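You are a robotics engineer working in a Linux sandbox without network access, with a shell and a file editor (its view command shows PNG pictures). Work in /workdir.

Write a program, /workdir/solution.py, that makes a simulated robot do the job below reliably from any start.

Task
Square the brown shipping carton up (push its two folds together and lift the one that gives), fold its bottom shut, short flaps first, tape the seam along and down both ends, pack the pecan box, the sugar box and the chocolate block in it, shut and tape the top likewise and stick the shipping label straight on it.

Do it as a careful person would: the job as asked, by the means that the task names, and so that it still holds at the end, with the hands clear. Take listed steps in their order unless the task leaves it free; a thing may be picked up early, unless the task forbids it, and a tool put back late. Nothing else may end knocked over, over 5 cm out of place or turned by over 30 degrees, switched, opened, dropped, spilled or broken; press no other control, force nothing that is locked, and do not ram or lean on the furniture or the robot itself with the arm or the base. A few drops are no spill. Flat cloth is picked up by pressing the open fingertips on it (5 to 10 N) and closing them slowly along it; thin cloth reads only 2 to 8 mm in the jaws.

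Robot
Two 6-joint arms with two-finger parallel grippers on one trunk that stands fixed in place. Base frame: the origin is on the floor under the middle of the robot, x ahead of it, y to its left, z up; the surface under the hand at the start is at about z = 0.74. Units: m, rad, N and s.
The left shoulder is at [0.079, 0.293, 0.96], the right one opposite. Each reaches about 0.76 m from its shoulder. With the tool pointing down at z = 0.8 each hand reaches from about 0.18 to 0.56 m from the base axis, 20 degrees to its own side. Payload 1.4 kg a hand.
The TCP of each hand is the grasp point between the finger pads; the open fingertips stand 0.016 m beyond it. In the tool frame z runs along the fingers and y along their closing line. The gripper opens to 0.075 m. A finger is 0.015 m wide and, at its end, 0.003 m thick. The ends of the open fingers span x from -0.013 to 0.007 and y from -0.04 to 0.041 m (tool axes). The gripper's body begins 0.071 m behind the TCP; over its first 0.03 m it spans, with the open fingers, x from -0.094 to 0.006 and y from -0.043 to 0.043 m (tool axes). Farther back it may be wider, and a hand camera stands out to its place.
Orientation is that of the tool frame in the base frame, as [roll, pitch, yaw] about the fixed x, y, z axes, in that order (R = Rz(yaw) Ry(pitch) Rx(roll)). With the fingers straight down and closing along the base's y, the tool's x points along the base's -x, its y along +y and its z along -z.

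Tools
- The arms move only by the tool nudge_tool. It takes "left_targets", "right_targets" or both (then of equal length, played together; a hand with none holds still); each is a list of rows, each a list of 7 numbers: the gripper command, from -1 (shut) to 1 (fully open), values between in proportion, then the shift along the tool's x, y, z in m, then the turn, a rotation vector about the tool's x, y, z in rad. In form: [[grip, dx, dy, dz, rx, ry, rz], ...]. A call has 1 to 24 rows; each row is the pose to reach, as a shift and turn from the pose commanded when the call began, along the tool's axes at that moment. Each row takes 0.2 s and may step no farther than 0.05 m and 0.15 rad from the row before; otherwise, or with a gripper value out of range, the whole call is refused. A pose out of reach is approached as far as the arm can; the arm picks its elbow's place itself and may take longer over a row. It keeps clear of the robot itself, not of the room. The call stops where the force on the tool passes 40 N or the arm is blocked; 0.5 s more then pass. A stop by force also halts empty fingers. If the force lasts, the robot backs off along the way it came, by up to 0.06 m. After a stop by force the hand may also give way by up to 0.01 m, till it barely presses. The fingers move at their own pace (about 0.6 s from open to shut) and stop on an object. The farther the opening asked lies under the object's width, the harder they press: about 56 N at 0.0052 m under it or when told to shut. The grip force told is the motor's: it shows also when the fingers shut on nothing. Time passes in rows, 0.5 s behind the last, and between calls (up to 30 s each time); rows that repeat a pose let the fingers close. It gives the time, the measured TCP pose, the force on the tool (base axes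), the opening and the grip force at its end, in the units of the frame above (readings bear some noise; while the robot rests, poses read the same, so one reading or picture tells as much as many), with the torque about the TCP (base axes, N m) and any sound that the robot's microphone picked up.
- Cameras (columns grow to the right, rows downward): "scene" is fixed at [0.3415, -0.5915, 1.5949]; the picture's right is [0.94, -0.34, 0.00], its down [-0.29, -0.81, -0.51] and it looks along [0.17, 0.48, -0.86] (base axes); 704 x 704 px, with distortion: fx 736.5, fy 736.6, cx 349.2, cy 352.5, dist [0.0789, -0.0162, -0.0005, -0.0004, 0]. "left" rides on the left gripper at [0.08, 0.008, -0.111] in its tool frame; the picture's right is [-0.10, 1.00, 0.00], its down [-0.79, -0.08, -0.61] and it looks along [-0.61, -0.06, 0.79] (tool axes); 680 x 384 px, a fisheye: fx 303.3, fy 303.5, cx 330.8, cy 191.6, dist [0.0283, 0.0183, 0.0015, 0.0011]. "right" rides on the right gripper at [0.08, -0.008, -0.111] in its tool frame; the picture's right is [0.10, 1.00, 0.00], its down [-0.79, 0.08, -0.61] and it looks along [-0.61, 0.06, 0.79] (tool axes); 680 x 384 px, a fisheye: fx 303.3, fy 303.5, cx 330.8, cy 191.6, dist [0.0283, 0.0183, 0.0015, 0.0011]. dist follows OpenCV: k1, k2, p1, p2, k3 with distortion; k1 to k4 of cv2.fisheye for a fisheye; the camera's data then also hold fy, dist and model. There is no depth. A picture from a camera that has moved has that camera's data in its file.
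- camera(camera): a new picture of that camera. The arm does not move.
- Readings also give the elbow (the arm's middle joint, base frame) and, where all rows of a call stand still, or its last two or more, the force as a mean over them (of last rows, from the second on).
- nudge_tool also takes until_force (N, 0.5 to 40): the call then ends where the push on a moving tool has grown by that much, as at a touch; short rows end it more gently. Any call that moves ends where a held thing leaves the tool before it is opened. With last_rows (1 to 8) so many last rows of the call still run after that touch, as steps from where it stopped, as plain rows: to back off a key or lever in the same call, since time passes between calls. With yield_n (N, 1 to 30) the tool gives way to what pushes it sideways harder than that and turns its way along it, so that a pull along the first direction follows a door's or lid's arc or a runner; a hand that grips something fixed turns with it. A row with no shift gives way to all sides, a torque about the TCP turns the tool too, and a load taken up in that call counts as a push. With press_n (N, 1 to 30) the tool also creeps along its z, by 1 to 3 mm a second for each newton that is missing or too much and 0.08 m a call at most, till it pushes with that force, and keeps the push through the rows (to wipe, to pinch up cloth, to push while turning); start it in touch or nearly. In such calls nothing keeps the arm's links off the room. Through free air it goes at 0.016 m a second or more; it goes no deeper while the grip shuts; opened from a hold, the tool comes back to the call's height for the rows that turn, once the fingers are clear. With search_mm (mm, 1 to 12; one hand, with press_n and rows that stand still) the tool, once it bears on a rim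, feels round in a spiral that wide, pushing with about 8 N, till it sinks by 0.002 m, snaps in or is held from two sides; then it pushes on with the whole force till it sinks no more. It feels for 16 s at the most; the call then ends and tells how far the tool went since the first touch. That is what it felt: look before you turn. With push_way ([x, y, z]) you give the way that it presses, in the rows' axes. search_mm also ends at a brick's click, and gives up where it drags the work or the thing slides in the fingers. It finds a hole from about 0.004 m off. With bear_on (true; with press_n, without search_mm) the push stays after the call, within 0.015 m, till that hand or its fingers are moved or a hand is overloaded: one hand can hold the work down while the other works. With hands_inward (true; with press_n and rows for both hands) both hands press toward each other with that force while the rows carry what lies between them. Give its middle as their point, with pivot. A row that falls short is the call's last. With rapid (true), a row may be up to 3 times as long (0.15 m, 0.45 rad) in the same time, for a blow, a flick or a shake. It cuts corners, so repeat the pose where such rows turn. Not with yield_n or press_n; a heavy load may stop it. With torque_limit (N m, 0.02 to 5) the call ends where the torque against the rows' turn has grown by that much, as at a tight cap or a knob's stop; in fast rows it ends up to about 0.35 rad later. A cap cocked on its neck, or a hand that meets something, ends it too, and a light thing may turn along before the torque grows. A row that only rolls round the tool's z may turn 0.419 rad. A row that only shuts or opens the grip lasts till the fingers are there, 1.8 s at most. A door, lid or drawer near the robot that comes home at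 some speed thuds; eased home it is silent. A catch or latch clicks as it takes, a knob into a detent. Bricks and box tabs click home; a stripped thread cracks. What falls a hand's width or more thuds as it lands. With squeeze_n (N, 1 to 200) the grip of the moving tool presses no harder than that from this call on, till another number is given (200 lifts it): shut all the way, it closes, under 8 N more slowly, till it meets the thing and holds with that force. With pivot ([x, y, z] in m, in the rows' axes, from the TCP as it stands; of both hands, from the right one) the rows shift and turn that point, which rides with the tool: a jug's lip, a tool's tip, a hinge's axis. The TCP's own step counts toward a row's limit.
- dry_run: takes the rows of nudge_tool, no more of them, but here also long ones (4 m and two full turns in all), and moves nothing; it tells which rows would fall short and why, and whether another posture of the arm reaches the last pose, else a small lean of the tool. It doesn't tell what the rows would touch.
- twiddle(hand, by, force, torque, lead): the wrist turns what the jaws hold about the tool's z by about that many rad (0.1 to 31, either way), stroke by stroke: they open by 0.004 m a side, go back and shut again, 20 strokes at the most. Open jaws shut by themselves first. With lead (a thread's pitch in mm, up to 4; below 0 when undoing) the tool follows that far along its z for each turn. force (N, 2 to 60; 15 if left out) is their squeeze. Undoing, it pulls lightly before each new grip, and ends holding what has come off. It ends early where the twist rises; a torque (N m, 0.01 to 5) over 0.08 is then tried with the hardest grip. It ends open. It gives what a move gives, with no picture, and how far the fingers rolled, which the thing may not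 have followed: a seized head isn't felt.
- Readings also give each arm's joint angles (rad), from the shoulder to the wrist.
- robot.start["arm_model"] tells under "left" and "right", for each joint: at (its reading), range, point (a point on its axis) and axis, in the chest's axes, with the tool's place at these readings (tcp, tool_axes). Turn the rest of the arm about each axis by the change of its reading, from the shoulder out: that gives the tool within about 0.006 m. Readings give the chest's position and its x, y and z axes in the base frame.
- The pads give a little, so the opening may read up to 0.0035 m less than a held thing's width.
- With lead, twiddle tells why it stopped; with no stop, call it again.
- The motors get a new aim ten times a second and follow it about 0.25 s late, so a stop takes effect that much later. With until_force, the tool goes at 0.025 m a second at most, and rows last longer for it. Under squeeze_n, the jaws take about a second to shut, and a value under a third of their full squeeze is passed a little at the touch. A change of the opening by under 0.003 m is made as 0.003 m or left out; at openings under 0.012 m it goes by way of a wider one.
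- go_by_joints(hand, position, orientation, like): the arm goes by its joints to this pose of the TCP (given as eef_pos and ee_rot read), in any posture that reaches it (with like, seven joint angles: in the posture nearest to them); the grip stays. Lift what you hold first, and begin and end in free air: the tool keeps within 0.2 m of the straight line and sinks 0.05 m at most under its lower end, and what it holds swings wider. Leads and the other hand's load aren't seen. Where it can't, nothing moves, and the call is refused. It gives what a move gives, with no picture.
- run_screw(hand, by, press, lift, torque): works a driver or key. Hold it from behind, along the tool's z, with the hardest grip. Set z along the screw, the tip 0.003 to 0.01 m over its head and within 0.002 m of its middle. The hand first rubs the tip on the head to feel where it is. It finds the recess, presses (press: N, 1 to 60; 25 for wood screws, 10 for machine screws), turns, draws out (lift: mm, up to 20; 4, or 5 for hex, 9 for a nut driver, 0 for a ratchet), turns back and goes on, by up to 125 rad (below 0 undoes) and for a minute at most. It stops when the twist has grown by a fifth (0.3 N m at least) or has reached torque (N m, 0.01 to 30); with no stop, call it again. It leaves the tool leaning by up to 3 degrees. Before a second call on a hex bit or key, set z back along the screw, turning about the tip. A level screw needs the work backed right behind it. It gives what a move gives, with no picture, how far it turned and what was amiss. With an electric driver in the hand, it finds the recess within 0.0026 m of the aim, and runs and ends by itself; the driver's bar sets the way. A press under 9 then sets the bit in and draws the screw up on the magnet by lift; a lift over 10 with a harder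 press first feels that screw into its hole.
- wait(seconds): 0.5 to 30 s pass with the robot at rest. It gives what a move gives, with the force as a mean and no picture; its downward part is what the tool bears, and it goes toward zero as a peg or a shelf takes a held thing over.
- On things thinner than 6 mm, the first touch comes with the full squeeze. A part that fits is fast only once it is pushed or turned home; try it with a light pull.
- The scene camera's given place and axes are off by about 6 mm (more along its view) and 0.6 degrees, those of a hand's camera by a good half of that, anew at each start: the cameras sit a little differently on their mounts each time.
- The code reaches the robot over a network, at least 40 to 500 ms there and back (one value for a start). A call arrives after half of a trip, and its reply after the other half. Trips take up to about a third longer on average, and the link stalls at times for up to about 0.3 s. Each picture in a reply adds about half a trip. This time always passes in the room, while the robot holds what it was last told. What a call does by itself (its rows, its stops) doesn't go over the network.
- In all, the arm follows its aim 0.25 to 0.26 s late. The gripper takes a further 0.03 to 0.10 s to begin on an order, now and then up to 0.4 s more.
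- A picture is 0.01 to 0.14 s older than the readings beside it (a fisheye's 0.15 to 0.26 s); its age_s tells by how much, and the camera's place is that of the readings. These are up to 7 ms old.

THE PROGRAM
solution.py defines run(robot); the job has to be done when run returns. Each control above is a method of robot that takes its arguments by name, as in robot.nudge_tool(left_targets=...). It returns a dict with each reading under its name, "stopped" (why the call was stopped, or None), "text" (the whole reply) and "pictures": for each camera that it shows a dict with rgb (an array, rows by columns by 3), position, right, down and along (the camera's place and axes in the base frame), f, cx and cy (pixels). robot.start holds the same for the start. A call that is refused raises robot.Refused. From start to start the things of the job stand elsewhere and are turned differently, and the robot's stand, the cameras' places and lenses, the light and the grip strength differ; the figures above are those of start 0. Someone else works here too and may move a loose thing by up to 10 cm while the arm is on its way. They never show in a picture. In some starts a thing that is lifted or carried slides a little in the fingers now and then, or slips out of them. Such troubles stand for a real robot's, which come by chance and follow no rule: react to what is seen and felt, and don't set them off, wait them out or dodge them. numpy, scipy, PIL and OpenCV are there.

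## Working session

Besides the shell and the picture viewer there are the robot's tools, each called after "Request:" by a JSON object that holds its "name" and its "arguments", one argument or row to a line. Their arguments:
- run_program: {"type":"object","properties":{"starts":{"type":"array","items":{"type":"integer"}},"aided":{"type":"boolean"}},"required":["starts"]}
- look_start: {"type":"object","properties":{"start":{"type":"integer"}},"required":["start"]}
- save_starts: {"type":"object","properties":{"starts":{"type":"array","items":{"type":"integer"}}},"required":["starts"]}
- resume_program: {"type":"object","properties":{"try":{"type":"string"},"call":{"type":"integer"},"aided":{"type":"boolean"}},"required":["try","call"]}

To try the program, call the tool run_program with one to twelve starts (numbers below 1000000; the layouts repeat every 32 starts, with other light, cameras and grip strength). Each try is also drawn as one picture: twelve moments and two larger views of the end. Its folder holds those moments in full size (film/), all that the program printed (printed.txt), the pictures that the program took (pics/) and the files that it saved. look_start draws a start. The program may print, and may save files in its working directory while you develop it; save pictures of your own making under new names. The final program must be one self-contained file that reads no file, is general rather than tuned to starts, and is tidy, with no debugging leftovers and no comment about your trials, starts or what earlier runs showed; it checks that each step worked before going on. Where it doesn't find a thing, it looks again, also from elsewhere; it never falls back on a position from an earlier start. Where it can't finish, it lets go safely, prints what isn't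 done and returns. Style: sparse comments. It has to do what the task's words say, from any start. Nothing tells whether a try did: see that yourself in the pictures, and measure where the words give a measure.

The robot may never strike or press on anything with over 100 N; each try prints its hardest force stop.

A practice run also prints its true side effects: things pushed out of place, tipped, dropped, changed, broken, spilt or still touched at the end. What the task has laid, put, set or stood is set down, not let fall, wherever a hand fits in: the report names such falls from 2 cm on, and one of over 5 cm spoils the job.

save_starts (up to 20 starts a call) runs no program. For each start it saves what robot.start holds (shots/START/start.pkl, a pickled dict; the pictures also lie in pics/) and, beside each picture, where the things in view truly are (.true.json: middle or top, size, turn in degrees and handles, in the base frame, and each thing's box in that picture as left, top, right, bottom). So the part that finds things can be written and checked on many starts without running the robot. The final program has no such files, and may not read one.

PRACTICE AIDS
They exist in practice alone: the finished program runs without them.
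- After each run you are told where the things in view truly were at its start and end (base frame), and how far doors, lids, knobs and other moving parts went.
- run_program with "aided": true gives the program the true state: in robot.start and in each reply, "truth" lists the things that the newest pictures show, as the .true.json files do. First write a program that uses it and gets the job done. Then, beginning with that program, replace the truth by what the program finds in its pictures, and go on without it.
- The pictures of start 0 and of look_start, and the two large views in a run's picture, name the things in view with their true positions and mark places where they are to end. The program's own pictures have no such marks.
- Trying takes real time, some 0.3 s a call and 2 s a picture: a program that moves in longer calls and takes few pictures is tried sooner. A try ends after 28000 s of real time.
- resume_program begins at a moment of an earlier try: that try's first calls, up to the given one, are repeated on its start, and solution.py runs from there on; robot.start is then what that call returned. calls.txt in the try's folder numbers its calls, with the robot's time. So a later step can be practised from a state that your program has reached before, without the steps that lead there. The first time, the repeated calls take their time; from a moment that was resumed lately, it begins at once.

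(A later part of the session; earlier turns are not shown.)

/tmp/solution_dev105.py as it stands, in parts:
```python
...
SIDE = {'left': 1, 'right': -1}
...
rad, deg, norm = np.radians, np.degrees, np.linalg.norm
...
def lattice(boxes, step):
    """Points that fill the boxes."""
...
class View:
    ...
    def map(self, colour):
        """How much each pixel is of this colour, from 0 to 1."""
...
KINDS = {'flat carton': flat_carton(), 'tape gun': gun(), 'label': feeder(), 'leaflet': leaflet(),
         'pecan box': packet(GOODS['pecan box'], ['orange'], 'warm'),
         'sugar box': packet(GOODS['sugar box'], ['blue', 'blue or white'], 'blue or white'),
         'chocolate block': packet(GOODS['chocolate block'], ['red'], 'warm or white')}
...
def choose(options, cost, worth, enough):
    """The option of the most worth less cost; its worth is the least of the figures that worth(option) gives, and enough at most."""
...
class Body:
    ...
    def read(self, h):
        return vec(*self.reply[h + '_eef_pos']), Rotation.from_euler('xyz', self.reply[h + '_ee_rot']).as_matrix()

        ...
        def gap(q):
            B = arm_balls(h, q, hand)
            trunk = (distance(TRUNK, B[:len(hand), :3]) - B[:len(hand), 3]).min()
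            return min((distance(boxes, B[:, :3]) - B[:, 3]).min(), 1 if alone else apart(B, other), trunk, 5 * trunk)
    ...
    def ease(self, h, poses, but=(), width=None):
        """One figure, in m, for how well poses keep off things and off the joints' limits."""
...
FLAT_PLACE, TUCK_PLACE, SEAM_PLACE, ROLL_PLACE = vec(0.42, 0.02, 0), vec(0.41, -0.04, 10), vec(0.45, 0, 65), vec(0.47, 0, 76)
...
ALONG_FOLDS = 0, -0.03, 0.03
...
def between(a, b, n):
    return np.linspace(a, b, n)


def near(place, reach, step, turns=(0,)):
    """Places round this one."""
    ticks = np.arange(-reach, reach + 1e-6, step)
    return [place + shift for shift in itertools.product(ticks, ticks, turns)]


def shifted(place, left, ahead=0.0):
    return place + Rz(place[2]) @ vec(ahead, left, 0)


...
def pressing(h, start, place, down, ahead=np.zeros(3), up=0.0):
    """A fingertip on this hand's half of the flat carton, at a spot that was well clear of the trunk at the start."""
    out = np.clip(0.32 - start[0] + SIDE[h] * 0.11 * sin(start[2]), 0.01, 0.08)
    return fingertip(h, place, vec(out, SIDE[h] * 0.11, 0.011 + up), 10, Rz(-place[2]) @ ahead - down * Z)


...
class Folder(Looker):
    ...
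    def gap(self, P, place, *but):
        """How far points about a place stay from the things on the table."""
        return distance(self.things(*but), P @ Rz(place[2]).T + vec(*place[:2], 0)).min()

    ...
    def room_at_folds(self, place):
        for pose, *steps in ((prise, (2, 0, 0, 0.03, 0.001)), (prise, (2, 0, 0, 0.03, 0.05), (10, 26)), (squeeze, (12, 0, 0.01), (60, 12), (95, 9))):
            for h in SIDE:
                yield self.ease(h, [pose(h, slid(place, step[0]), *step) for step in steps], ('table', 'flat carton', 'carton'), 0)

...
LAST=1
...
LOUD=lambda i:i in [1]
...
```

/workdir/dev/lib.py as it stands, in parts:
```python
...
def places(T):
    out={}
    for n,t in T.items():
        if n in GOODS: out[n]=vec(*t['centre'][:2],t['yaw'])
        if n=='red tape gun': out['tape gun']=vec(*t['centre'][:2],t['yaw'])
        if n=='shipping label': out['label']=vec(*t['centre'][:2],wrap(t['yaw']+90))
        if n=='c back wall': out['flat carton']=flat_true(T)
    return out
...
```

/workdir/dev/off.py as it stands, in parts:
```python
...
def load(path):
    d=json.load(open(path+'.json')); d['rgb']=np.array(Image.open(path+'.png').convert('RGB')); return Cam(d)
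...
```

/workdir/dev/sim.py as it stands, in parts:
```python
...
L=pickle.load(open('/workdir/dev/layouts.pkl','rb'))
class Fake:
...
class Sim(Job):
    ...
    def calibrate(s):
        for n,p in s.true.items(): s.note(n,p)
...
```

```bash
cd /workdir; grep -n "" runs/105_start127/printed.txt | sed -n 1,75p | cut -c1-170; cat src/c_things.py | sed -n 1,140p
```

```text
1:CK 0 call 0 time 0 real 0
2:#39 saw flat ca (431 -61 -5) e(-19 -6 -1) 0.93 0.0
3:#39 saw leaflet (680 6 4) e 0.58 17.9
4:#39 saw label (546 283 2) e(-16 -6 0) 0.86 3.2
5:#39 saw sugar b (303 -317 82) e(-21 -5 0) 0.69 2.4
6:#39 saw pecan b (411 274 -86) e(-13 -4 0) 0.89 4.4
7:#39 saw chocola (302 228 58) e(-16 -2 0) 0.94 2.2
8:#39 lie [ 0.574 -0.379 18.946 -0.065  0.48 ] 224.424
9:#39 saw tape gu (549 -397 20) e 0.86 8.4
10:CK 1 call 39 time 58 real 159
11:#44 saw flat ca (430 -62 -5) e(-21 -6 -1) 0.90 3.2
12:#44 flat [ 0.43  -0.062 -5.41 ] -> [  0.44  -0.08 -20.  ] 0.007
13:#51 saw flat ca (428 -60 -5) e(-22 -5 0) 0.84 2.0
14:#59 saw flat ca (438 -82 -26) e(-18 -5 0) 0.87 3.4
15:#59 flat [  0.438  -0.082 -25.902] -> [  0.44  -0.08 -20.  ] 0.007
16:#59 at folds [  0.444  -0.069 -25.902] -0.011
17:#65 saw k (441 -83 -26) sk-87 [0 0 3 0] 0.96 3.3 | c(457 -76 747) y-25 th2 
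18:#71 push (7, 17) spare -13 lag [71, 48] c(468 -62 754) y-25 th7  
19:#71     l(525 99 736) F[ -5 -11  -7] f[ 4 11  8] r(376 -234 769) F[ 4 10  1] f[ -6 -10   0]
20:#73 push (33, 18) spare -15 lag [74, 33] c(481 -50 795) y-22 th39  
21:#73     l(526 99 737) F[ -5 -11  -7] f[ 6 10  7] r(404 -209 848) F[ 3 10 -4] f[ -3 -10   4]
22:#77 seated c(467 -62 760) y-25 th10  
23:#77     l(528 106 735) F[ 1  0 -7] f[-2 -1  6] r(363 -239 766) F[ 1  3 -1] f[-1 -3  0]
24:solution.py:2472: RuntimeWarning: invalid value encountered in arccos
25:  tilt = deg(np.arccos(np.abs(K[2]).max()))
26:#79 push (45, 14) spare -9 lag [56, 66] c(482 -35 807) y-24 th51  
27:#79     l(527 103 736) F[-3 -8 -8] f[4 8 6] r(395 -188 861) F[  7  10 -10] f[ -7 -11  11]
28:#81 push (75, 10) spare -79 lag [22, 16] c(453 -98 826) y-27 th106 tilt2  
29:#81     l(470 -15 764) F[-1 -3  2] f[1 3 0] r(388 -189 880) F[1 2 1] f[-2 -3  0]
30:#83 push (95, 8.5) spare -53 lag [20, 22] c(441 -130 830) y-28 th115 tilt5  
31:#83     l(456 -57 769) F[-1 -4  1] f[2 3 0] r(377 -211 883) F[1 3 0] f[-2 -4  0]
32:#88 over 109 c(474 -56 807) y-28 th128  
33:#88     l(496 74 826) F[0 0 0] f[ 0  0 -1] r(400 -145 824) F[ 0  1 -2] f[-1 -1  2]
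34:#94 saw k (425 -115 -30) sk-8 [-1  1 -1 -1] 0.92 3.8 | c(445 -108 823) y-28 th81 
35:square the carton up: the carton is not square
36:#94 work:2396 square:1421
37:#101 at folds [  0.424  -0.177 -29.546] -0.056
38:the left hand has no free way to [0.51 0.   0.82]
39:#101 handling:1140 square:1411 approach:1128 travel:890
40:#113 saw k (426 -114 -29) sk-8 [-1  1  1 -1] 0.91 3.3 | c(445 -108 823) y-28 th81 
41:#113 saw k (426 -115 -29) sk-8 [-1  1  1 -1] 0.91 3.3 | c(445 -108 823) y-28 th81 
42:#113 saw k (403 -156 -29) sk-49 [-1  1  2  0] 0.38 2.8 | c(445 -108 823) y-28 th81 
43:#113 saw k (417 -131 -27) sk-43 [-1 -1 -1  0] 0.28 2.8 | c(445 -108 823) y-28 th81 
44:#113 saw k (394 -171 -29) sk-78 [-1  1 -1 -1] 0.30 3.5 | c(445 -108 823) y-28 th81 
45:#113 saw k (472 -33 -29) sk-92 [-1  0 -1  0] 0.51 4.3 | c(445 -108 823) y-28 th81 
46:square the carton up: the carton is not square
47:#113 work:2396 square:1421
48:#120 at folds [  0.426  -0.176 -29.185] -0.056
49:the left hand has no free way to [0.51 0.01 0.82]
50:#120 handling:1140 square:1411 approach:1128 travel:890
51:#132 saw k (425 -115 -29) sk-8 [-1  1 -1 -1] 0.92 3.2 | c(445 -108 823) y-28 th81 
52:#132 saw k (425 -116 -29) sk-8 [-1  1 -1 -1] 0.91 3.2 | c(445 -108 823) y-28 th81 
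53:#132 saw k (402 -157 -29) sk-49 [-1  1 -1 -1] 0.37 2.9 | c(445 -108 823) y-28 th81 
54:#132 saw k (417 -131 -27) sk-41 [-1 -1  0  0] 0.31 2.7 | c(445 -108 823) y-28 th81 
55:#132 saw k (394 -170 -29) sk-71 [-1  1  1 -2] 0.30 3.7 | c(445 -108 823) y-28 th81 
56:#132 saw k (471 -34 -29) sk-92 [-1  0  1  1] 0.46 4.2 | c(445 -108 823) y-28 th81 
57:square the carton up: the carton is not square
58:#132 work:2396 square:1421
59:#139 at folds [  0.425  -0.177 -29.305] -0.056
60:the left hand has no free way to [0.51 0.   0.82]
61:#139 handling:1140 square:1411 approach:1128 travel:890
62:#151 saw k (425 -115 -29) sk-8 [-1  1  0 -1] 0.91 3.3 | c(445 -108 823) y-28 th81 
63:#151 saw k (425 -115 -29) sk-8 [-1  1  0 -1] 0.91 3.3 | c(445 -108 823) y-28 th81 
64:#151 saw k (400 -159 -29) sk-52 [-1  1  0 -1] 0.37 2.8 | c(445 -108 823) y-28 th81 
65:#151 saw k (417 -129 -27) sk-43 [-1 -1 -2  0] 0.28 2.8 | c(445 -108 823) y-28 th81 
66:#151 saw k (394 -170 -29) sk-72 [-1  1 -1 -1] 0.30 3.5 | c(445 -108 823) y-28 th81 
67:#151 saw k (471 -32 -29) sk-92 [-1  0 -1 -2] 0.50 4.4 | c(445 -108 823) y-28 th81 
68:square the carton up: the carton is not square
69:#151 work:2396 square:1421
70:#158 at folds [  0.425  -0.177 -29.183] -0.056
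71:the left hand has no free way to [0.51 0.01 0.82]
72:#158 handling:1140 square:1411 approach:1128 travel:890
73:#170 saw k (426 -115 -29) sk-8 [-1  1 -2 -1] 0.93 3.2 | c(445 -108 823) y-28 th81 
74:#170 saw k (425 -115 -29) sk-8 [-1  1 -2 -1] 0.91 3.2 | c(445 -108 823) y-28 th81 
75:#170 saw k (403 -157 -29) sk-49 [-1  1 -1 -1] 0.38 2.8 | c(445 -108 823) y-28 th81 
# ---------------------------------------------------------------- the things

LENGTH, WIDTH, HEIGHT, FLAP, CARD = 0.22, 0.16, 0.111, 0.08, 0.0035
GOODS = {'pecan box': vec(0.115, 0.055, 0.045), 'sugar box': vec(0.1, 0.052, 0.044), 'chocolate block': vec(0.085, 0.05, 0.026)}
LABEL = vec(0.114, 0.076, 0.001)
FEEDER_TOP = TABLE + 0.075
GUN_HEIGHT = TABLE + 0.029
ROLL, ROLLER, GUN_MIDDLE, GUN_WEIGHT = vec(0.0305, 0.009, 0), vec(0.1415, -0.051, 0), vec(0.029, 0.003, 0), 4.4
GUN_HULL = np.array([*(ROLL + 0.054 * Rz(a) @ X + z * Z for a in range(0, 360, 15) for z in (-0.024, 0.024)),
                     *(ROLL + vec(x, y, -0.029) for x, y in ((-0.07, -0.03), (0, 0.03), (0.11, -0.06))),
                     *(ROLLER + vec(x, y, z) for x, y in ((0.012, 0), (0, -0.012)) for z in (-0.026, 0.026)),
                     *itertools.product([-0.153], (-0.028, -0.006), (-0.015, 0.015))])


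class Kind(NamedTuple):
    """What a thing looks like: boxes by colour to search for and to fit the outline of, and boxes to keep off."""
    patches: dict
    edges: dict
    solid: list
    least_share: float = 0.55


def disc(centre, radius, height, n=6):
    return [box(centre, [1.98 * radius, 1.98 * radius * np.tan(np.pi / 2 / n), height], Rz(180 * i / n)) for i in range(n)]


def flat_carton():
    """y runs from the right fold to the left one."""
    plates = [box([0, y, TABLE + z], [HEIGHT + 2 * FLAP - 2 * CARD * (wide == WIDTH), wide, CARD], Rx(rise))
              for y, z, wide, rise in ((0.08, 0.002, LENGTH, 0), (0.11, 0.008, WIDTH, -2), (-0.11, 0.005, WIDTH, -2), (-0.08, 0.011, LENGTH, 0))]
    return Kind({'card': plates}, {'warm': plates}, [box([0, 0, TABLE + 0.006], [HEIGHT + 2 * FLAP, LENGTH + WIDTH, 0.012])])


def packet(size, patches, edge):
    whole = [box([0, 0, TABLE + size[2] / 2], size)]
    return Kind(dict.fromkeys(patches, whole), {edge: whole}, whole)


def gun(lie=None):
    """x runs from the handle to the roller, z toward the hub; it lies on its plate, unless another lie is given."""
    handle, hub, roll = [box([-0.091, -0.017, 0], [0.125, 0.022, 0.03])], disc(ROLL + 0.0245 * Z, 0.037, 0.002), disc(ROLL, 0.054, 0.048)
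    nose, flat = [box([0.11, -0.035, 0], [0.087, 0.056, 0.056])], (GUN_HEIGHT * Z, np.eye(3))
    if lie is not None:
        return Kind({}, {}, placed(handle + disc(ROLL, 0.054, 0.054) + nose, *gun_at(lie * (0, 0, 0, 1, 1))))
    return Kind({}, {'red': placed(handle + hub, *flat), 'warm': placed(handle + roll, *flat)},
                placed([*handle, box(ROLL, [0.108, 0.108, 0.058]), *nose], *flat), 0.35)


def gun_at(lie):
    """The origin and axes of a gun that touches the table, from its lie: x and y of its roll, yaw, pitch and tilt; also of many."""
    G = Rotation.from_euler('ZYX', lie[..., 2:], degrees=True).as_matrix()
    g = lie[..., :3] - G @ ROLL
    g[..., 2] = TABLE - (G[..., 2, :] @ GUN_HULL.T).min(-1)
    return g, G


def gun_skin():
    """Points on the gun's faces with their normals, by colour."""
    spokes, across, tape = [Rz(a) @ X for a in range(0, 360, 15)], (-0.018, -0.006, 0.006, 0.018), Rz(42) @ X
    strip = np.linspace(ROLL + 0.054 * tape, ROLLER + 0.01 * tape, 9)[3:]
    orange = [(ROLL + 0.054 * d + z * Z, d) for d in spokes for z in across] + [(ROLL + 0.046 * d + 0.024 * Z, 1.3 * Z) for d in spokes]
    orange += [(ROLL + 0.046 * d - 0.024 * Z, -Z) for d in spokes[3:10]] + [(ROLLER + 0.012 * d + z * Z, d) for d in spokes[::4] for z in across]
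    orange += [(p + z * Z, s * tape) for p in strip for z in across for s in (1, -0.5)]
    red = [(ROLL + r * d + 0.025 * Z, Z) for r, n in ((0.031, 1), (0.016, 3)) for d in spokes[::n]]
    red += [(vec(x, -0.017, 0) + (n + s * cross(X, n)) * (0, 0.011, 0.015), n)
            for x in np.linspace(-0.148, -0.035, 10) for n in (Y, -Y, Z, -Z) for s in (-0.5, 0.5)]
    plate = [(vec(x, y - 0.15 * x, -0.029), -Z) for x in np.linspace(-0.02, 0.08, 8) for y in (-0.025, -0.01, 0.005)]
    return {'orange': np.array(orange), 'red': np.array(red), 'white': np.array(plate)}


def search_gun(views, cover):
    """The lie in which the gun's faces best show their colours, and how many of their points do so."""
    rng, skin = np.random.default_rng(0), gun_skin()

    def score(lies, every, blame):
        (g, G), total = gun_at(lies), 0
        faces = {colour: (rows[::every, 0] @ G.transpose(0, 2, 1) + g[:, None], rows[::every, 1] @ G.transpose(0, 2, 1))
                 for colour, rows in skin.items()}
        for view in views:
            shown = struck(view.p, g + G @ ROLL, cover) > 1
            for colour, (P, N) in faces.items():
                facing = np.maximum(0, (N * (view.p - P)).sum(-1) / norm(view.p - P, axis=-1))
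                total = total + shown * (facing * np.clip(view.bears_out(colour, P), -blame, colour != 'white')).sum(1)
        return total * every

    spots = lattice([box([0.53, -0.33, TABLE + 0.035], [0.7, 0.8, 0])], 0.02)
    ball = spots[:, None] + lattice([box([0, 0, 0], [0.07, 0.07, 0.04])], 0.02)
    orange = sum((struck(view.p, spots, cover) > 1) * view.bears_out('orange', ball).clip(0).mean(1) for view in views)
    lies = spots[np.argsort(-orange)[rng.integers(60, size=5000)]] + rng.uniform(-1, 1, (5000, 3)) * (0.015, 0.015, 180)
    rests = np.array([(0, 0), (0, 0), (0, 180), (-21, -90), (-7, 90), (-10, -45), (0, 45)])
    lies = np.column_stack([lies, rests[rng.integers(len(rests), size=len(lies))]])
    scores, shake = score(lies, 7, 0.1), vec(0.015, 0.015, 20, 6, 20)
    for n in np.geomspace(70, 3, 14).astype(int):
        tried = lies[np.argsort(-scores)[:n], None] + rng.normal(size=(n, 490 // n, 5)) * shake * (np.arange(490 // n) > 0)[:, None]
        scores = score(tried.reshape(-1, 5), *((3, 0.2) if n > 20 else (1, 1))).reshape(n, -1)
        lies, scores, shake = tried[np.arange(n), scores.argmax(1)], scores.max(1), shake * 0.85
    return wrap(lies[scores.argmax()]), scores.max()


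def feeder():
    """The label lies about the origin, and its free end stands out toward -x."""
    body, white = box([0.026, 0, TABLE + 0.037], [0.118, 0.12, 0.074]), box([-0.009, 0, FEEDER_TOP], LABEL - 0.018 * X)
    return Kind({'white': [white], 'slate': [box([0.03, y, TABLE + 0.04], [0.1, 0.012, 0.06]) for y in (-0.052, 0.052)]},
                {'white': [white]}, [body, box([0, 0, FEEDER_TOP], LABEL)])


def leaflet():
    """It leans back from the middle of its foot."""
    def spots(places, size):
        return placed([box([0, y, z], size) for y, z in places], TABLE * Z, Ry(30))
    drawings = [*itertools.product((0.15, 0.05, -0.05), (0.227, 0.137)), (-0.15, 0.23), (0.1, 0.05), (-0.1, 0.06)]
    blanks = [(-0.15, 0.14), (0, 0.05), (0.18, 0.05), (-0.18, 0.05)]
    sheet = spots([(0, 0.15)], [0.002, 0.42, 0.3])
    return Kind({'warm': spots(drawings, [0.002, 0.05, 0.05]), 'white': spots(blanks, [0.002, 0.05, 0.07])}, {'white': sheet}, sheet, 0.4)


KINDS = {'flat carton': flat_carton(), 'tape gun': gun(), 'label': feeder(), 'leaflet': leaflet(),
         'pecan box': packet(GOODS['pecan box'], ['orange'], 'warm'),
         'sugar box': packet(GOODS['sugar box'], ['blue', 'blue or white'], 'blue or white'),
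         'chocolate block': packet(GOODS['chocolate block'], ['red'], 'warm or white')}


def stood(boxes, place):
    return placed(boxes, vec(place[0], place[1], 0), Rz(place[2]))


def on_table(parts):
    """The shape of rigid parts that stand at (x, y, yaw)."""
    return lambda place: {colour: stood(boxes, place) for colour, boxes in parts.items()}


FLAPS = 'left', 'right', 'near', 'far'
OPEN, TUCKED, AJAR, SHUT = (0, 0, 0, 0), (90, 90, 0, 0), (90, 90, 55, 55), (90, 90, 90, 90)


class Carton(NamedTuple):
    """The squared carton with its flaps' angles. Its axes: v across the seam, u along it, and toward the upper end."""
    c: np.ndarray
    R: np.ndarray
    upper: tuple
```

```bash
cd /workdir; cat dev/sim.py; sed -n 140,215p src/c_things.py; sed -n 120,150p dev/hooks.py; grep -h "^#[0-9]* flat \[" runs/10[0-3]_start*/printed.txt runs/9[0-9]_start*/printed.txt 2>/dev/null | awk -F'->' '{print $2}' | sort | uniq -c | sort -k1,1nr | head -50
```

```text
"""Kinematic stand-in: sim.py starts... ; prints troubles, least clearances and joint margins per stage"""
import sys,inspect,traceback,os
exec(open('/workdir/dev/lib.py').read())
L=pickle.load(open('/workdir/dev/layouts.pkl','rb'))
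class Fake:
    class Refused(Exception): pass
    def __init__(s,st):
        s.r={k:v for k,v in st.items() if k!='pictures'}; s.start=dict(s.r); s.n=0; s.rows=0
    def nudge_tool(s,**kw):
        s.n+=1; s.r['stopped']=None; s.r['heard']='rip snap'
        for h in SIDE:
            rows=kw.get(h+'_targets')
            if not rows: continue
            A=np.vstack([np.zeros(7),rows]); assert 1<=len(rows)<=24
            assert norm(np.diff(A[:,1:4],axis=0),axis=1).max()<=0.05
            assert max(norm(logr(rotv(a).T@rotv(b))) for a,b in zip(A[:,4:],A[1:,4:]))<=0.15
            p,R=vec(*s.r[h+'_eef_pos']),rpy(s.r[h+'_ee_rot'])
            s.r[h+'_eef_pos']=p+R@A[-1,1:4]; s.r[h+'_ee_rot']=Rotation.from_matrix(R@rotv(A[-1,4:])).as_euler('xyz'); s.r[h+'_width']=(A[-1,0]+1)*0.0375
        s.rows+=len(A)-1
        return dict(s.r)
    def wait(s,seconds): s.n+=1; return dict(s.r)
def caller(skip=('move','go','both','jaws','settle','step','caller','withdraw','to','rows')):
    f=sys._getframe()
    while f.f_code.co_name in skip: f=f.f_back
    return '%s:%d'%(f.f_code.co_name,f.f_lineno) if f.f_code.co_name!='travel' else 'travel<%s:%d'%(f.f_back.f_code.co_name,f.f_back.f_lineno)
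class Sim(Job):
    pics=0
    def say(s,*a,**k):
        if LOUD: print('   ',*[np.round(x,3) if isinstance(x,(np.ndarray,float)) else x for x in a])
    def peek(s,*a): pass
    log_off=log_match=log_carton=log_stroke=checkpoint=peek_gun=peek
    def skip(s,i): s.stage=i; return i>LAST
    def failed(s,name,t): s.notes.append('FAIL[%d] %s @%s'%(s.stage,t,' '.join('%s:%d'%(f.name,f.lineno) for f in traceback.extract_tb(t.__traceback__)[1:5]))); raise StopIteration
    def shoot(s,name): s.pics+=1
    def calibrate(s):
        for n,p in s.true.items(): s.note(n,p)
    def match(s,name,views,guess,*a): s.note(name,guess); return guess
    def seek(s,name,views): return s.places[name]
    def spot_gun(s,views=()):
        s.watch(vec(*s.places['tape gun'][:2],TABLE+0.03),['right'],0.36,0); return s.places['tape gun']
    def match_carton(s,views,k,**kw): return k.put(k.place),1
    def gun_in_hand(s,grip): return grip
    def sight_roller(s,k,grip): return k
    def taped(s): return True
    def see_label(s,*a): return np.zeros(3)
    def push_folds(s,pose,*steps,**o): s.both(pose,*steps,**o); return 0
    def tip(s,h,*a):
        return super().tip(h,*a)
    def press_flap(s,h,name,pose,counter):
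        k=s.carton; f=5.5 if name in SIDE else 8.5
        for a,x in((0,0),(24,f),(41,f),(58,f),(75,f),(90,f+4)): s.move({h:[pose(k,h,a,x,max(0,a-24))],OTHER[h]:[counter(x*cos(a-14))]},step=0.01)
        return k
    def note_flaps(s,before,tips):
        if before.upper[0]<30 and len(tips)==2 and o.get('one'): s.expect(s.carton._replace(upper=(0,0,0,0)))
    def drag_flat(s):
        goal=s.flat_spot(s.places['flat carton']); old=s.find
        seen=[]
        def find(name,*a):
            if seen: s.note(name,goal)
            seen.append(1); return old(name,*a)
        s.find=find; r=super().drag_flat(); s.find=old; return r
    def jaws(s,h,opening,**o):
        super().jaws(h,opening,**o); f=sys._getframe(1)
        if opening==0 and 'squeeze_n' in o: s.reply[h+'_width']=s.robot.r[h+'_width']=f.f_locals.get('width',0.003*(s.stage<11))
    def move(s,ways,step=0.015,turn=0.1,*a,**kw):
        rows=s.rows(ways,step,turn); who=caller()
        if not who.startswith('travel'):
          n=len(next(iter(rows.values())))
          for i in range(0,n,2) if n>1 else [0]:
            B={}
            for h in SIDE:
                q,m=ik(h,*(rows[h][i] if h in rows else s.aim(h))); B[h]=arm_balls(h,q,s.shape(h))
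                if h not in rows: continue
                if m<0.0: s.worst(who,h[0]+' limit',m*100)
                for name,boxes in {**s.world,'trunk':TRUNK}.items():
                    b=B[h][:len(s.shape(h))] if name=='trunk' else B[h]
                    if name in('carton','flat carton','table') or (name==sys._getframe(2).f_locals.get('name')): continue
                    if name=='tape gun' and who.split(':')[0] in('close_in','let_gun_go','shift_gun'): continue
                    d=(distance(boxes,b[:,:3])-b[:,3]).min()
                    if d<0: s.worst(who,h[0]+' '+name,d*1e3)
            d=apart(*B.values())
            if d<0.0: s.worst(who,'arms',d*1e3)
        return super().move(ways,step,turn,*a,**kw)
    def worst(s,who,what,d): key='[%d]%s %s'%(s.stage,who.split(':')[0] if not LOUD else who,what); s.bad[key]=min(s.bad.get(key,0),d)
    def expect(s,k):
        super().expect(k); P=lattice(k.plates(),0.02)
        for name,boxes in s.world.items():
            if name not in('carton','table') and (d:=distance(boxes,P).min())<0: s.worst(caller(('expect','caller','see_carton')),'carton in '+name,d*1e3)
if os.path.exists('/workdir/dev/sim_extra.py'): exec(open('/workdir/dev/sim_extra.py').read())
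o=dict(a.split('=') for a in sys.argv[1:] if '=' in a); LAST=int(o.get('last',99)); LOUD=int(o.get('loud',0))
for n in [int(a) for a in sys.argv[1:] if '=' not in a] or range(32):
    job=Sim(Fake(pickle.load(open(f'/workdir/shots/{n}/start.pkl','rb')))); job.true=L[n]; job.notes=[]; job.bad={}; t=time.time()
    try: job.work()
    except StopIteration: pass
    except Exception: job.notes.append(traceback.format_exc()[-700:])
    print(n,'calls %d rows %d pics %d %.0fs'%(job.robot.n,job.robot.rows,job.pics,time.time()-t),'; '.join('%s %d'%x for x in job.bad.items() if x[1]<=-1),*job.notes,flush=True)
    upper: tuple
    lower: tuple
    skew: float = 0.0

    @property
    def v(self):
        return self.R[:, 0]

    @property
    def u(self):
        return self.R[:, 1]

    @property
    def place(self):
        yaw = heading(self.v) if abs(self.v[2]) < 0.7 else heading(self.u) - 90
        return vec(*self.c[:2], yaw)

    def at(self, v, u, z):
        """A point, from the middle of the upper end."""
        return self.c + self.R @ vec(v, u, HEIGHT / 2 + z)

    def flap(self, name, angle, end=1):
        """The middle of a flap's hinge, the way from there to its free edge, and its outer normal."""
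        s, askew, up = 1 if name in ('left', 'far') else -1, self.R @ Rz(self.skew), end * self.R[:, 2]
        if name in SIDE:
            hinge, out = s * (LENGTH + CARD) / 2 * self.u + (HEIGHT / 2 - CARD) * up, s * askew[:, 1]
        else:
            hinge, out = s * (WIDTH + CARD) / 2 * askew[:, 0] + HEIGHT / 2 * up, s * self.v
        return self.c + hinge, cos(angle) * up - sin(angle) * out, cos(angle) * out + sin(angle) * up

    def plates(self):
        boxes = []
        for name, upper, lower in zip(FLAPS, self.upper, self.lower):
            wide = WIDTH if name in SIDE else LENGTH
            hinge, d, n = self.flap(name, 0)
            boxes.append(box(hinge - d * ((hinge - self.c) @ d), [HEIGHT, wide + CARD, CARD], frame(n, d)))
            for end, angle in ((1, upper), (-1, lower)):
                hinge, d, n = self.flap(name, angle, end)
                boxes.append(box(hinge + d * FLAP / 2, [FLAP, wide, CARD], frame(n, d)))
        return boxes

    def put(self, place, tilt=None, clear=0.0):
        """The same carton at (x, y, yaw), its lowest edge this far over the table."""
        tilt = Rz(-self.place[2]) @ self.R if tilt is None else tilt
        k = self._replace(c=vec(place[0], place[1], 0), R=Rz(place[2]) @ tilt)
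        lowest = min(c[2] - np.abs(R[2]) @ half for c, R, half in k.plates())
        return k._replace(c=k.c + (TABLE + clear - lowest) * Z)


def carton(place, tilt, upper, lower):
    return Carton(vec(0, 0, 0), np.eye(3), upper, lower).put(place, tilt)


STANDING, LYING, ON_END = np.eye(3), Ry(-90), Rx(-90)


def develop(robot):
    job = Dev(Spy(robot)); job.shots, job.seen, job.stage = [], {}, 0
    job.first = {t['name'].replace('brown shipping carton', 'c'): t for t in robot.start.get('truth') or []}
    if STATE:
        d = pickle.loads(base64.b64decode(STATE)); job.rig.error, grey, k = d.pop('error'), d.pop('grey'), d.pop('k'); job.rig.greys = {n: g if isinstance(g, list) else [g] for n, g in grey.items()}
        job.carton, job.robot.n = k and Carton(*k), d.pop('calls'); job.__dict__.update(d)
        for h in SIDE:
            if norm(job.sent[h][0] - job.read(h)[0]) > 0.012 and not len(job.load[h]):
                OUT.append('RESYNC ' + h); job.reply = job.robot.go_by_joints(hand=h, position=list(job.reply[h + '_eef_pos']), orientation=list(job.reply[h + '_ee_rot']))
                job.sent[h], job.opening[h] = job.read(h), job.width(h)
    job.t0 = time.time()
    try:
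        BODY(job) if BODY else job.work()
    except Done: pass
    except Exception: OUT.append(traceback.format_exc()[-600:])
    pickle.dump((job.shots, job.rig.error), open('shots.pkl', 'wb'))
    print("\t" * 0 + " " * (2200 - min(TAIL, len('\n'.join(OUT)))) + '\n' + '\n'.join(OUT)[-TAIL:] + '\ncalls %d time %.0f real %.0f' % (job.robot.n, job.reply['time'], time.time() - job.t0))
      4  [  0.44  -0.08 -20.  ] 0.007
      3  [ 0.4   0.02 10.  ] 0.008
      3  [ 0.42 -0.1  20.  ] 0.005
      3  [0.4  0.02 0.  ] 0.01
      2  [  0.42  -0.04 -10.  ] 0.008
      2  [ 0.4   0.02 10.  ] 0.01
      2  [ 0.4   0.02 20.  ] 0.003
      2  [ 0.4  -0.02 20.  ] 0.006
      2  [ 0.4  -0.04 20.  ] -0.005
      2  [ 0.4  -0.08 10.  ] 0.006
      2  [ 0.4 -0.1  0. ] 0.006
      2  [ 0.4 -0.1 10. ] 0.007
      2  [ 0.42  0.   10.  ] 0.01
      2  [ 0.42  0.02 10.  ] -0.002
      2  [ 0.42 -0.1   0.  ] -0.004
      2  [ 0.42 -0.1  10.  ] 0.005
      2  [ 0.42 -0.12 20.  ] -0.001
      2  [ 0.44  0.02 10.  ] 0.01
      2  [ 0.44 -0.04 10.  ] 0.007
      2  [ 0.48 -0.02 20.  ] 0.003
      2  [ 0.48 -0.12 10.  ] -0.003
      2  [0.4  0.08 0.  ] 0.008
      2  [0.42 0.02 0.  ] 0.012
      2  [0.46 0.   0.  ] 0.009
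      1  [ 0.423 -0.032 -9.83 ] 0.01
```

```bash
cd /workdir; grep -l "0.44  -0.08 -20" runs/*/printed.txt | tr '\n' ' '; cat > /tmp/spots.py <<'E'
import sys
src=open('/workdir/dev/sim.py').read().split("o=dict(a.split")[0]
exec(src); o={}; LOUD=0; LAST=99
for n in map(int,sys.argv[1:]):
    job=Sim(Fake(pickle.load(open(f'/workdir/shots/{n}/start.pkl','rb')))); job.true=L[n]; job.notes=[]; job.bad={}
    job.calibrate(); now=job.places['flat carton']; P=lattice(KINDS['flat carton'].solid,0.02)
    print(n,{k:np.round(v,3).tolist() for k,v in job.places.items()})
    for yaw in (-20,-10,0,10,20):
        def cost(option):
            place,along=option
            return 0.04*norm((place-FLAT_PLACE)*(1.5,1,0.004))+0.05*abs(along)
        def worth(option):
            place,along=option
            yield place[0]-0.388
            yield 0.007+job.gap(P,place,'flat carton')
            yield from job.room_at_folds(shifted(place,0.014,along))
            yield from (0.012+job.gap(P,p,'flat carton') for p in between(place,now,5)[1:4])
            yield from (job.ease(h,[pressing(h,now,place,8,-3*X)],('table','flat carton'),0) for h in SIDE)
        b=choose(itertools.product(near(FLAT_PLACE,0.14,0.02,(yaw,)),ALONG_FOLDS),cost,worth,0.012)
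        print(' ',yaw,np.round(b[0],3),b[1],'%.4f'%choose.most,np.round(np.array(list(worth(b)))*1e3).astype(int))
E
time python3 /tmp/spots.py 31; cat dev/lib.py | head -20
```

```text
runs/101_start63/printed.txt runs/105_start127/printed.txt 31 {'pecan box': [0.424, 0.278, -86.0], 'sugar box': [0.324, -0.312, -98.0], 'chocolate block': [0.318, 0.23, 58.0], 'label': [0.562, 0.289, 2.0], 'flat carton': [0.45, -0.055, -4.574], 'tape gun': [0.559, -0.393, 20.338], 'leaflet': [0.695, 0.007, 5.063]}
  -20 [  0.46  -0.08 -20.  ] 0 0.0063 [72 28 28 13 26 32 18 22 35 37 39 61 36]
  -10 [  0.46  -0.08 -10.  ] 0 0.0071 [72 18 22 21 54 54 13 51 27 31 34 86 34]
  0 [ 0.4  -0.06  0.  ] 0 0.0023 [12 16 21 36 52 45  6 28 25 28 32 64 39]
  10 [ 0.46 -0.06 10.  ] 0 -0.0025 [72 10 20  8 55 42  2 59 14 20 28 93 54]
  20 [ 0.44 -0.06 20.  ] -0.03 -0.0022 [52 21 24 12 35 47  4 58 13 11 22 67 47]
import glob,pickle,json,time,sys
from PIL import Image
for f in sorted(glob.glob('/workdir/src/[a-x]_*.py')): exec(compile(open(f).read(),f,'exec'))
np.set_printoptions(precision=4, suppress=True, linewidth=200)
def rpy(r): return Rotation.from_euler('xyz', r).as_matrix()
def dataset(start,run='064'):
    data,st,T=pickle.load(open(f'/workdir/runs/{run}_start{start}/data.pkl','rb')); rig=Rig()
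    return [View(c,p,{h:(vec(*r[h+'_eef_pos']),rpy(r[h+'_ee_rot'])) for h in SIDE},{h:hand_balls(r[h+'_width']) for h in SIDE},rig) for c,p,r in data],rig,T
def flat_true(T):
    w=T['c back wall']; yaw=heading(-vec(*w['axis'])); return vec(*(vec(*w['centre'])+Rz(yaw)@vec(0,0.08,0))[:2],yaw)
def draw(view,parts,cover=(),reach=6,gamma=0.8,im=None):
    im=np.clip(255*(view.rgb/255)**gamma,0,255).astype(np.uint8).copy() if im is None else im
    for colour,boxes in parts.items():
        keep,uv,n=outline(view,boxes,edge_marks(boxes,0.008),cover)
        if not len(keep): continue
        m=find_edges(view,colour,uv,n,reach)
        for p,x in zip(uv,m): cv2.circle(im,tuple((p*4).round().astype(int).tolist()),5,(0,255,0) if abs(x)<2 else (255,0,255),-1,shift=2)
    return im
def save(ims,cols=1,w=None,path='/tmp/a.png'):
    if w: ims=[cv2.resize(i,(w,int(w*i.shape[0]/i.shape[1])),interpolation=cv2.INTER_AREA) for i in ims]
real	0m5.287s
user	0m4.994s
sys	0m0.139s
```

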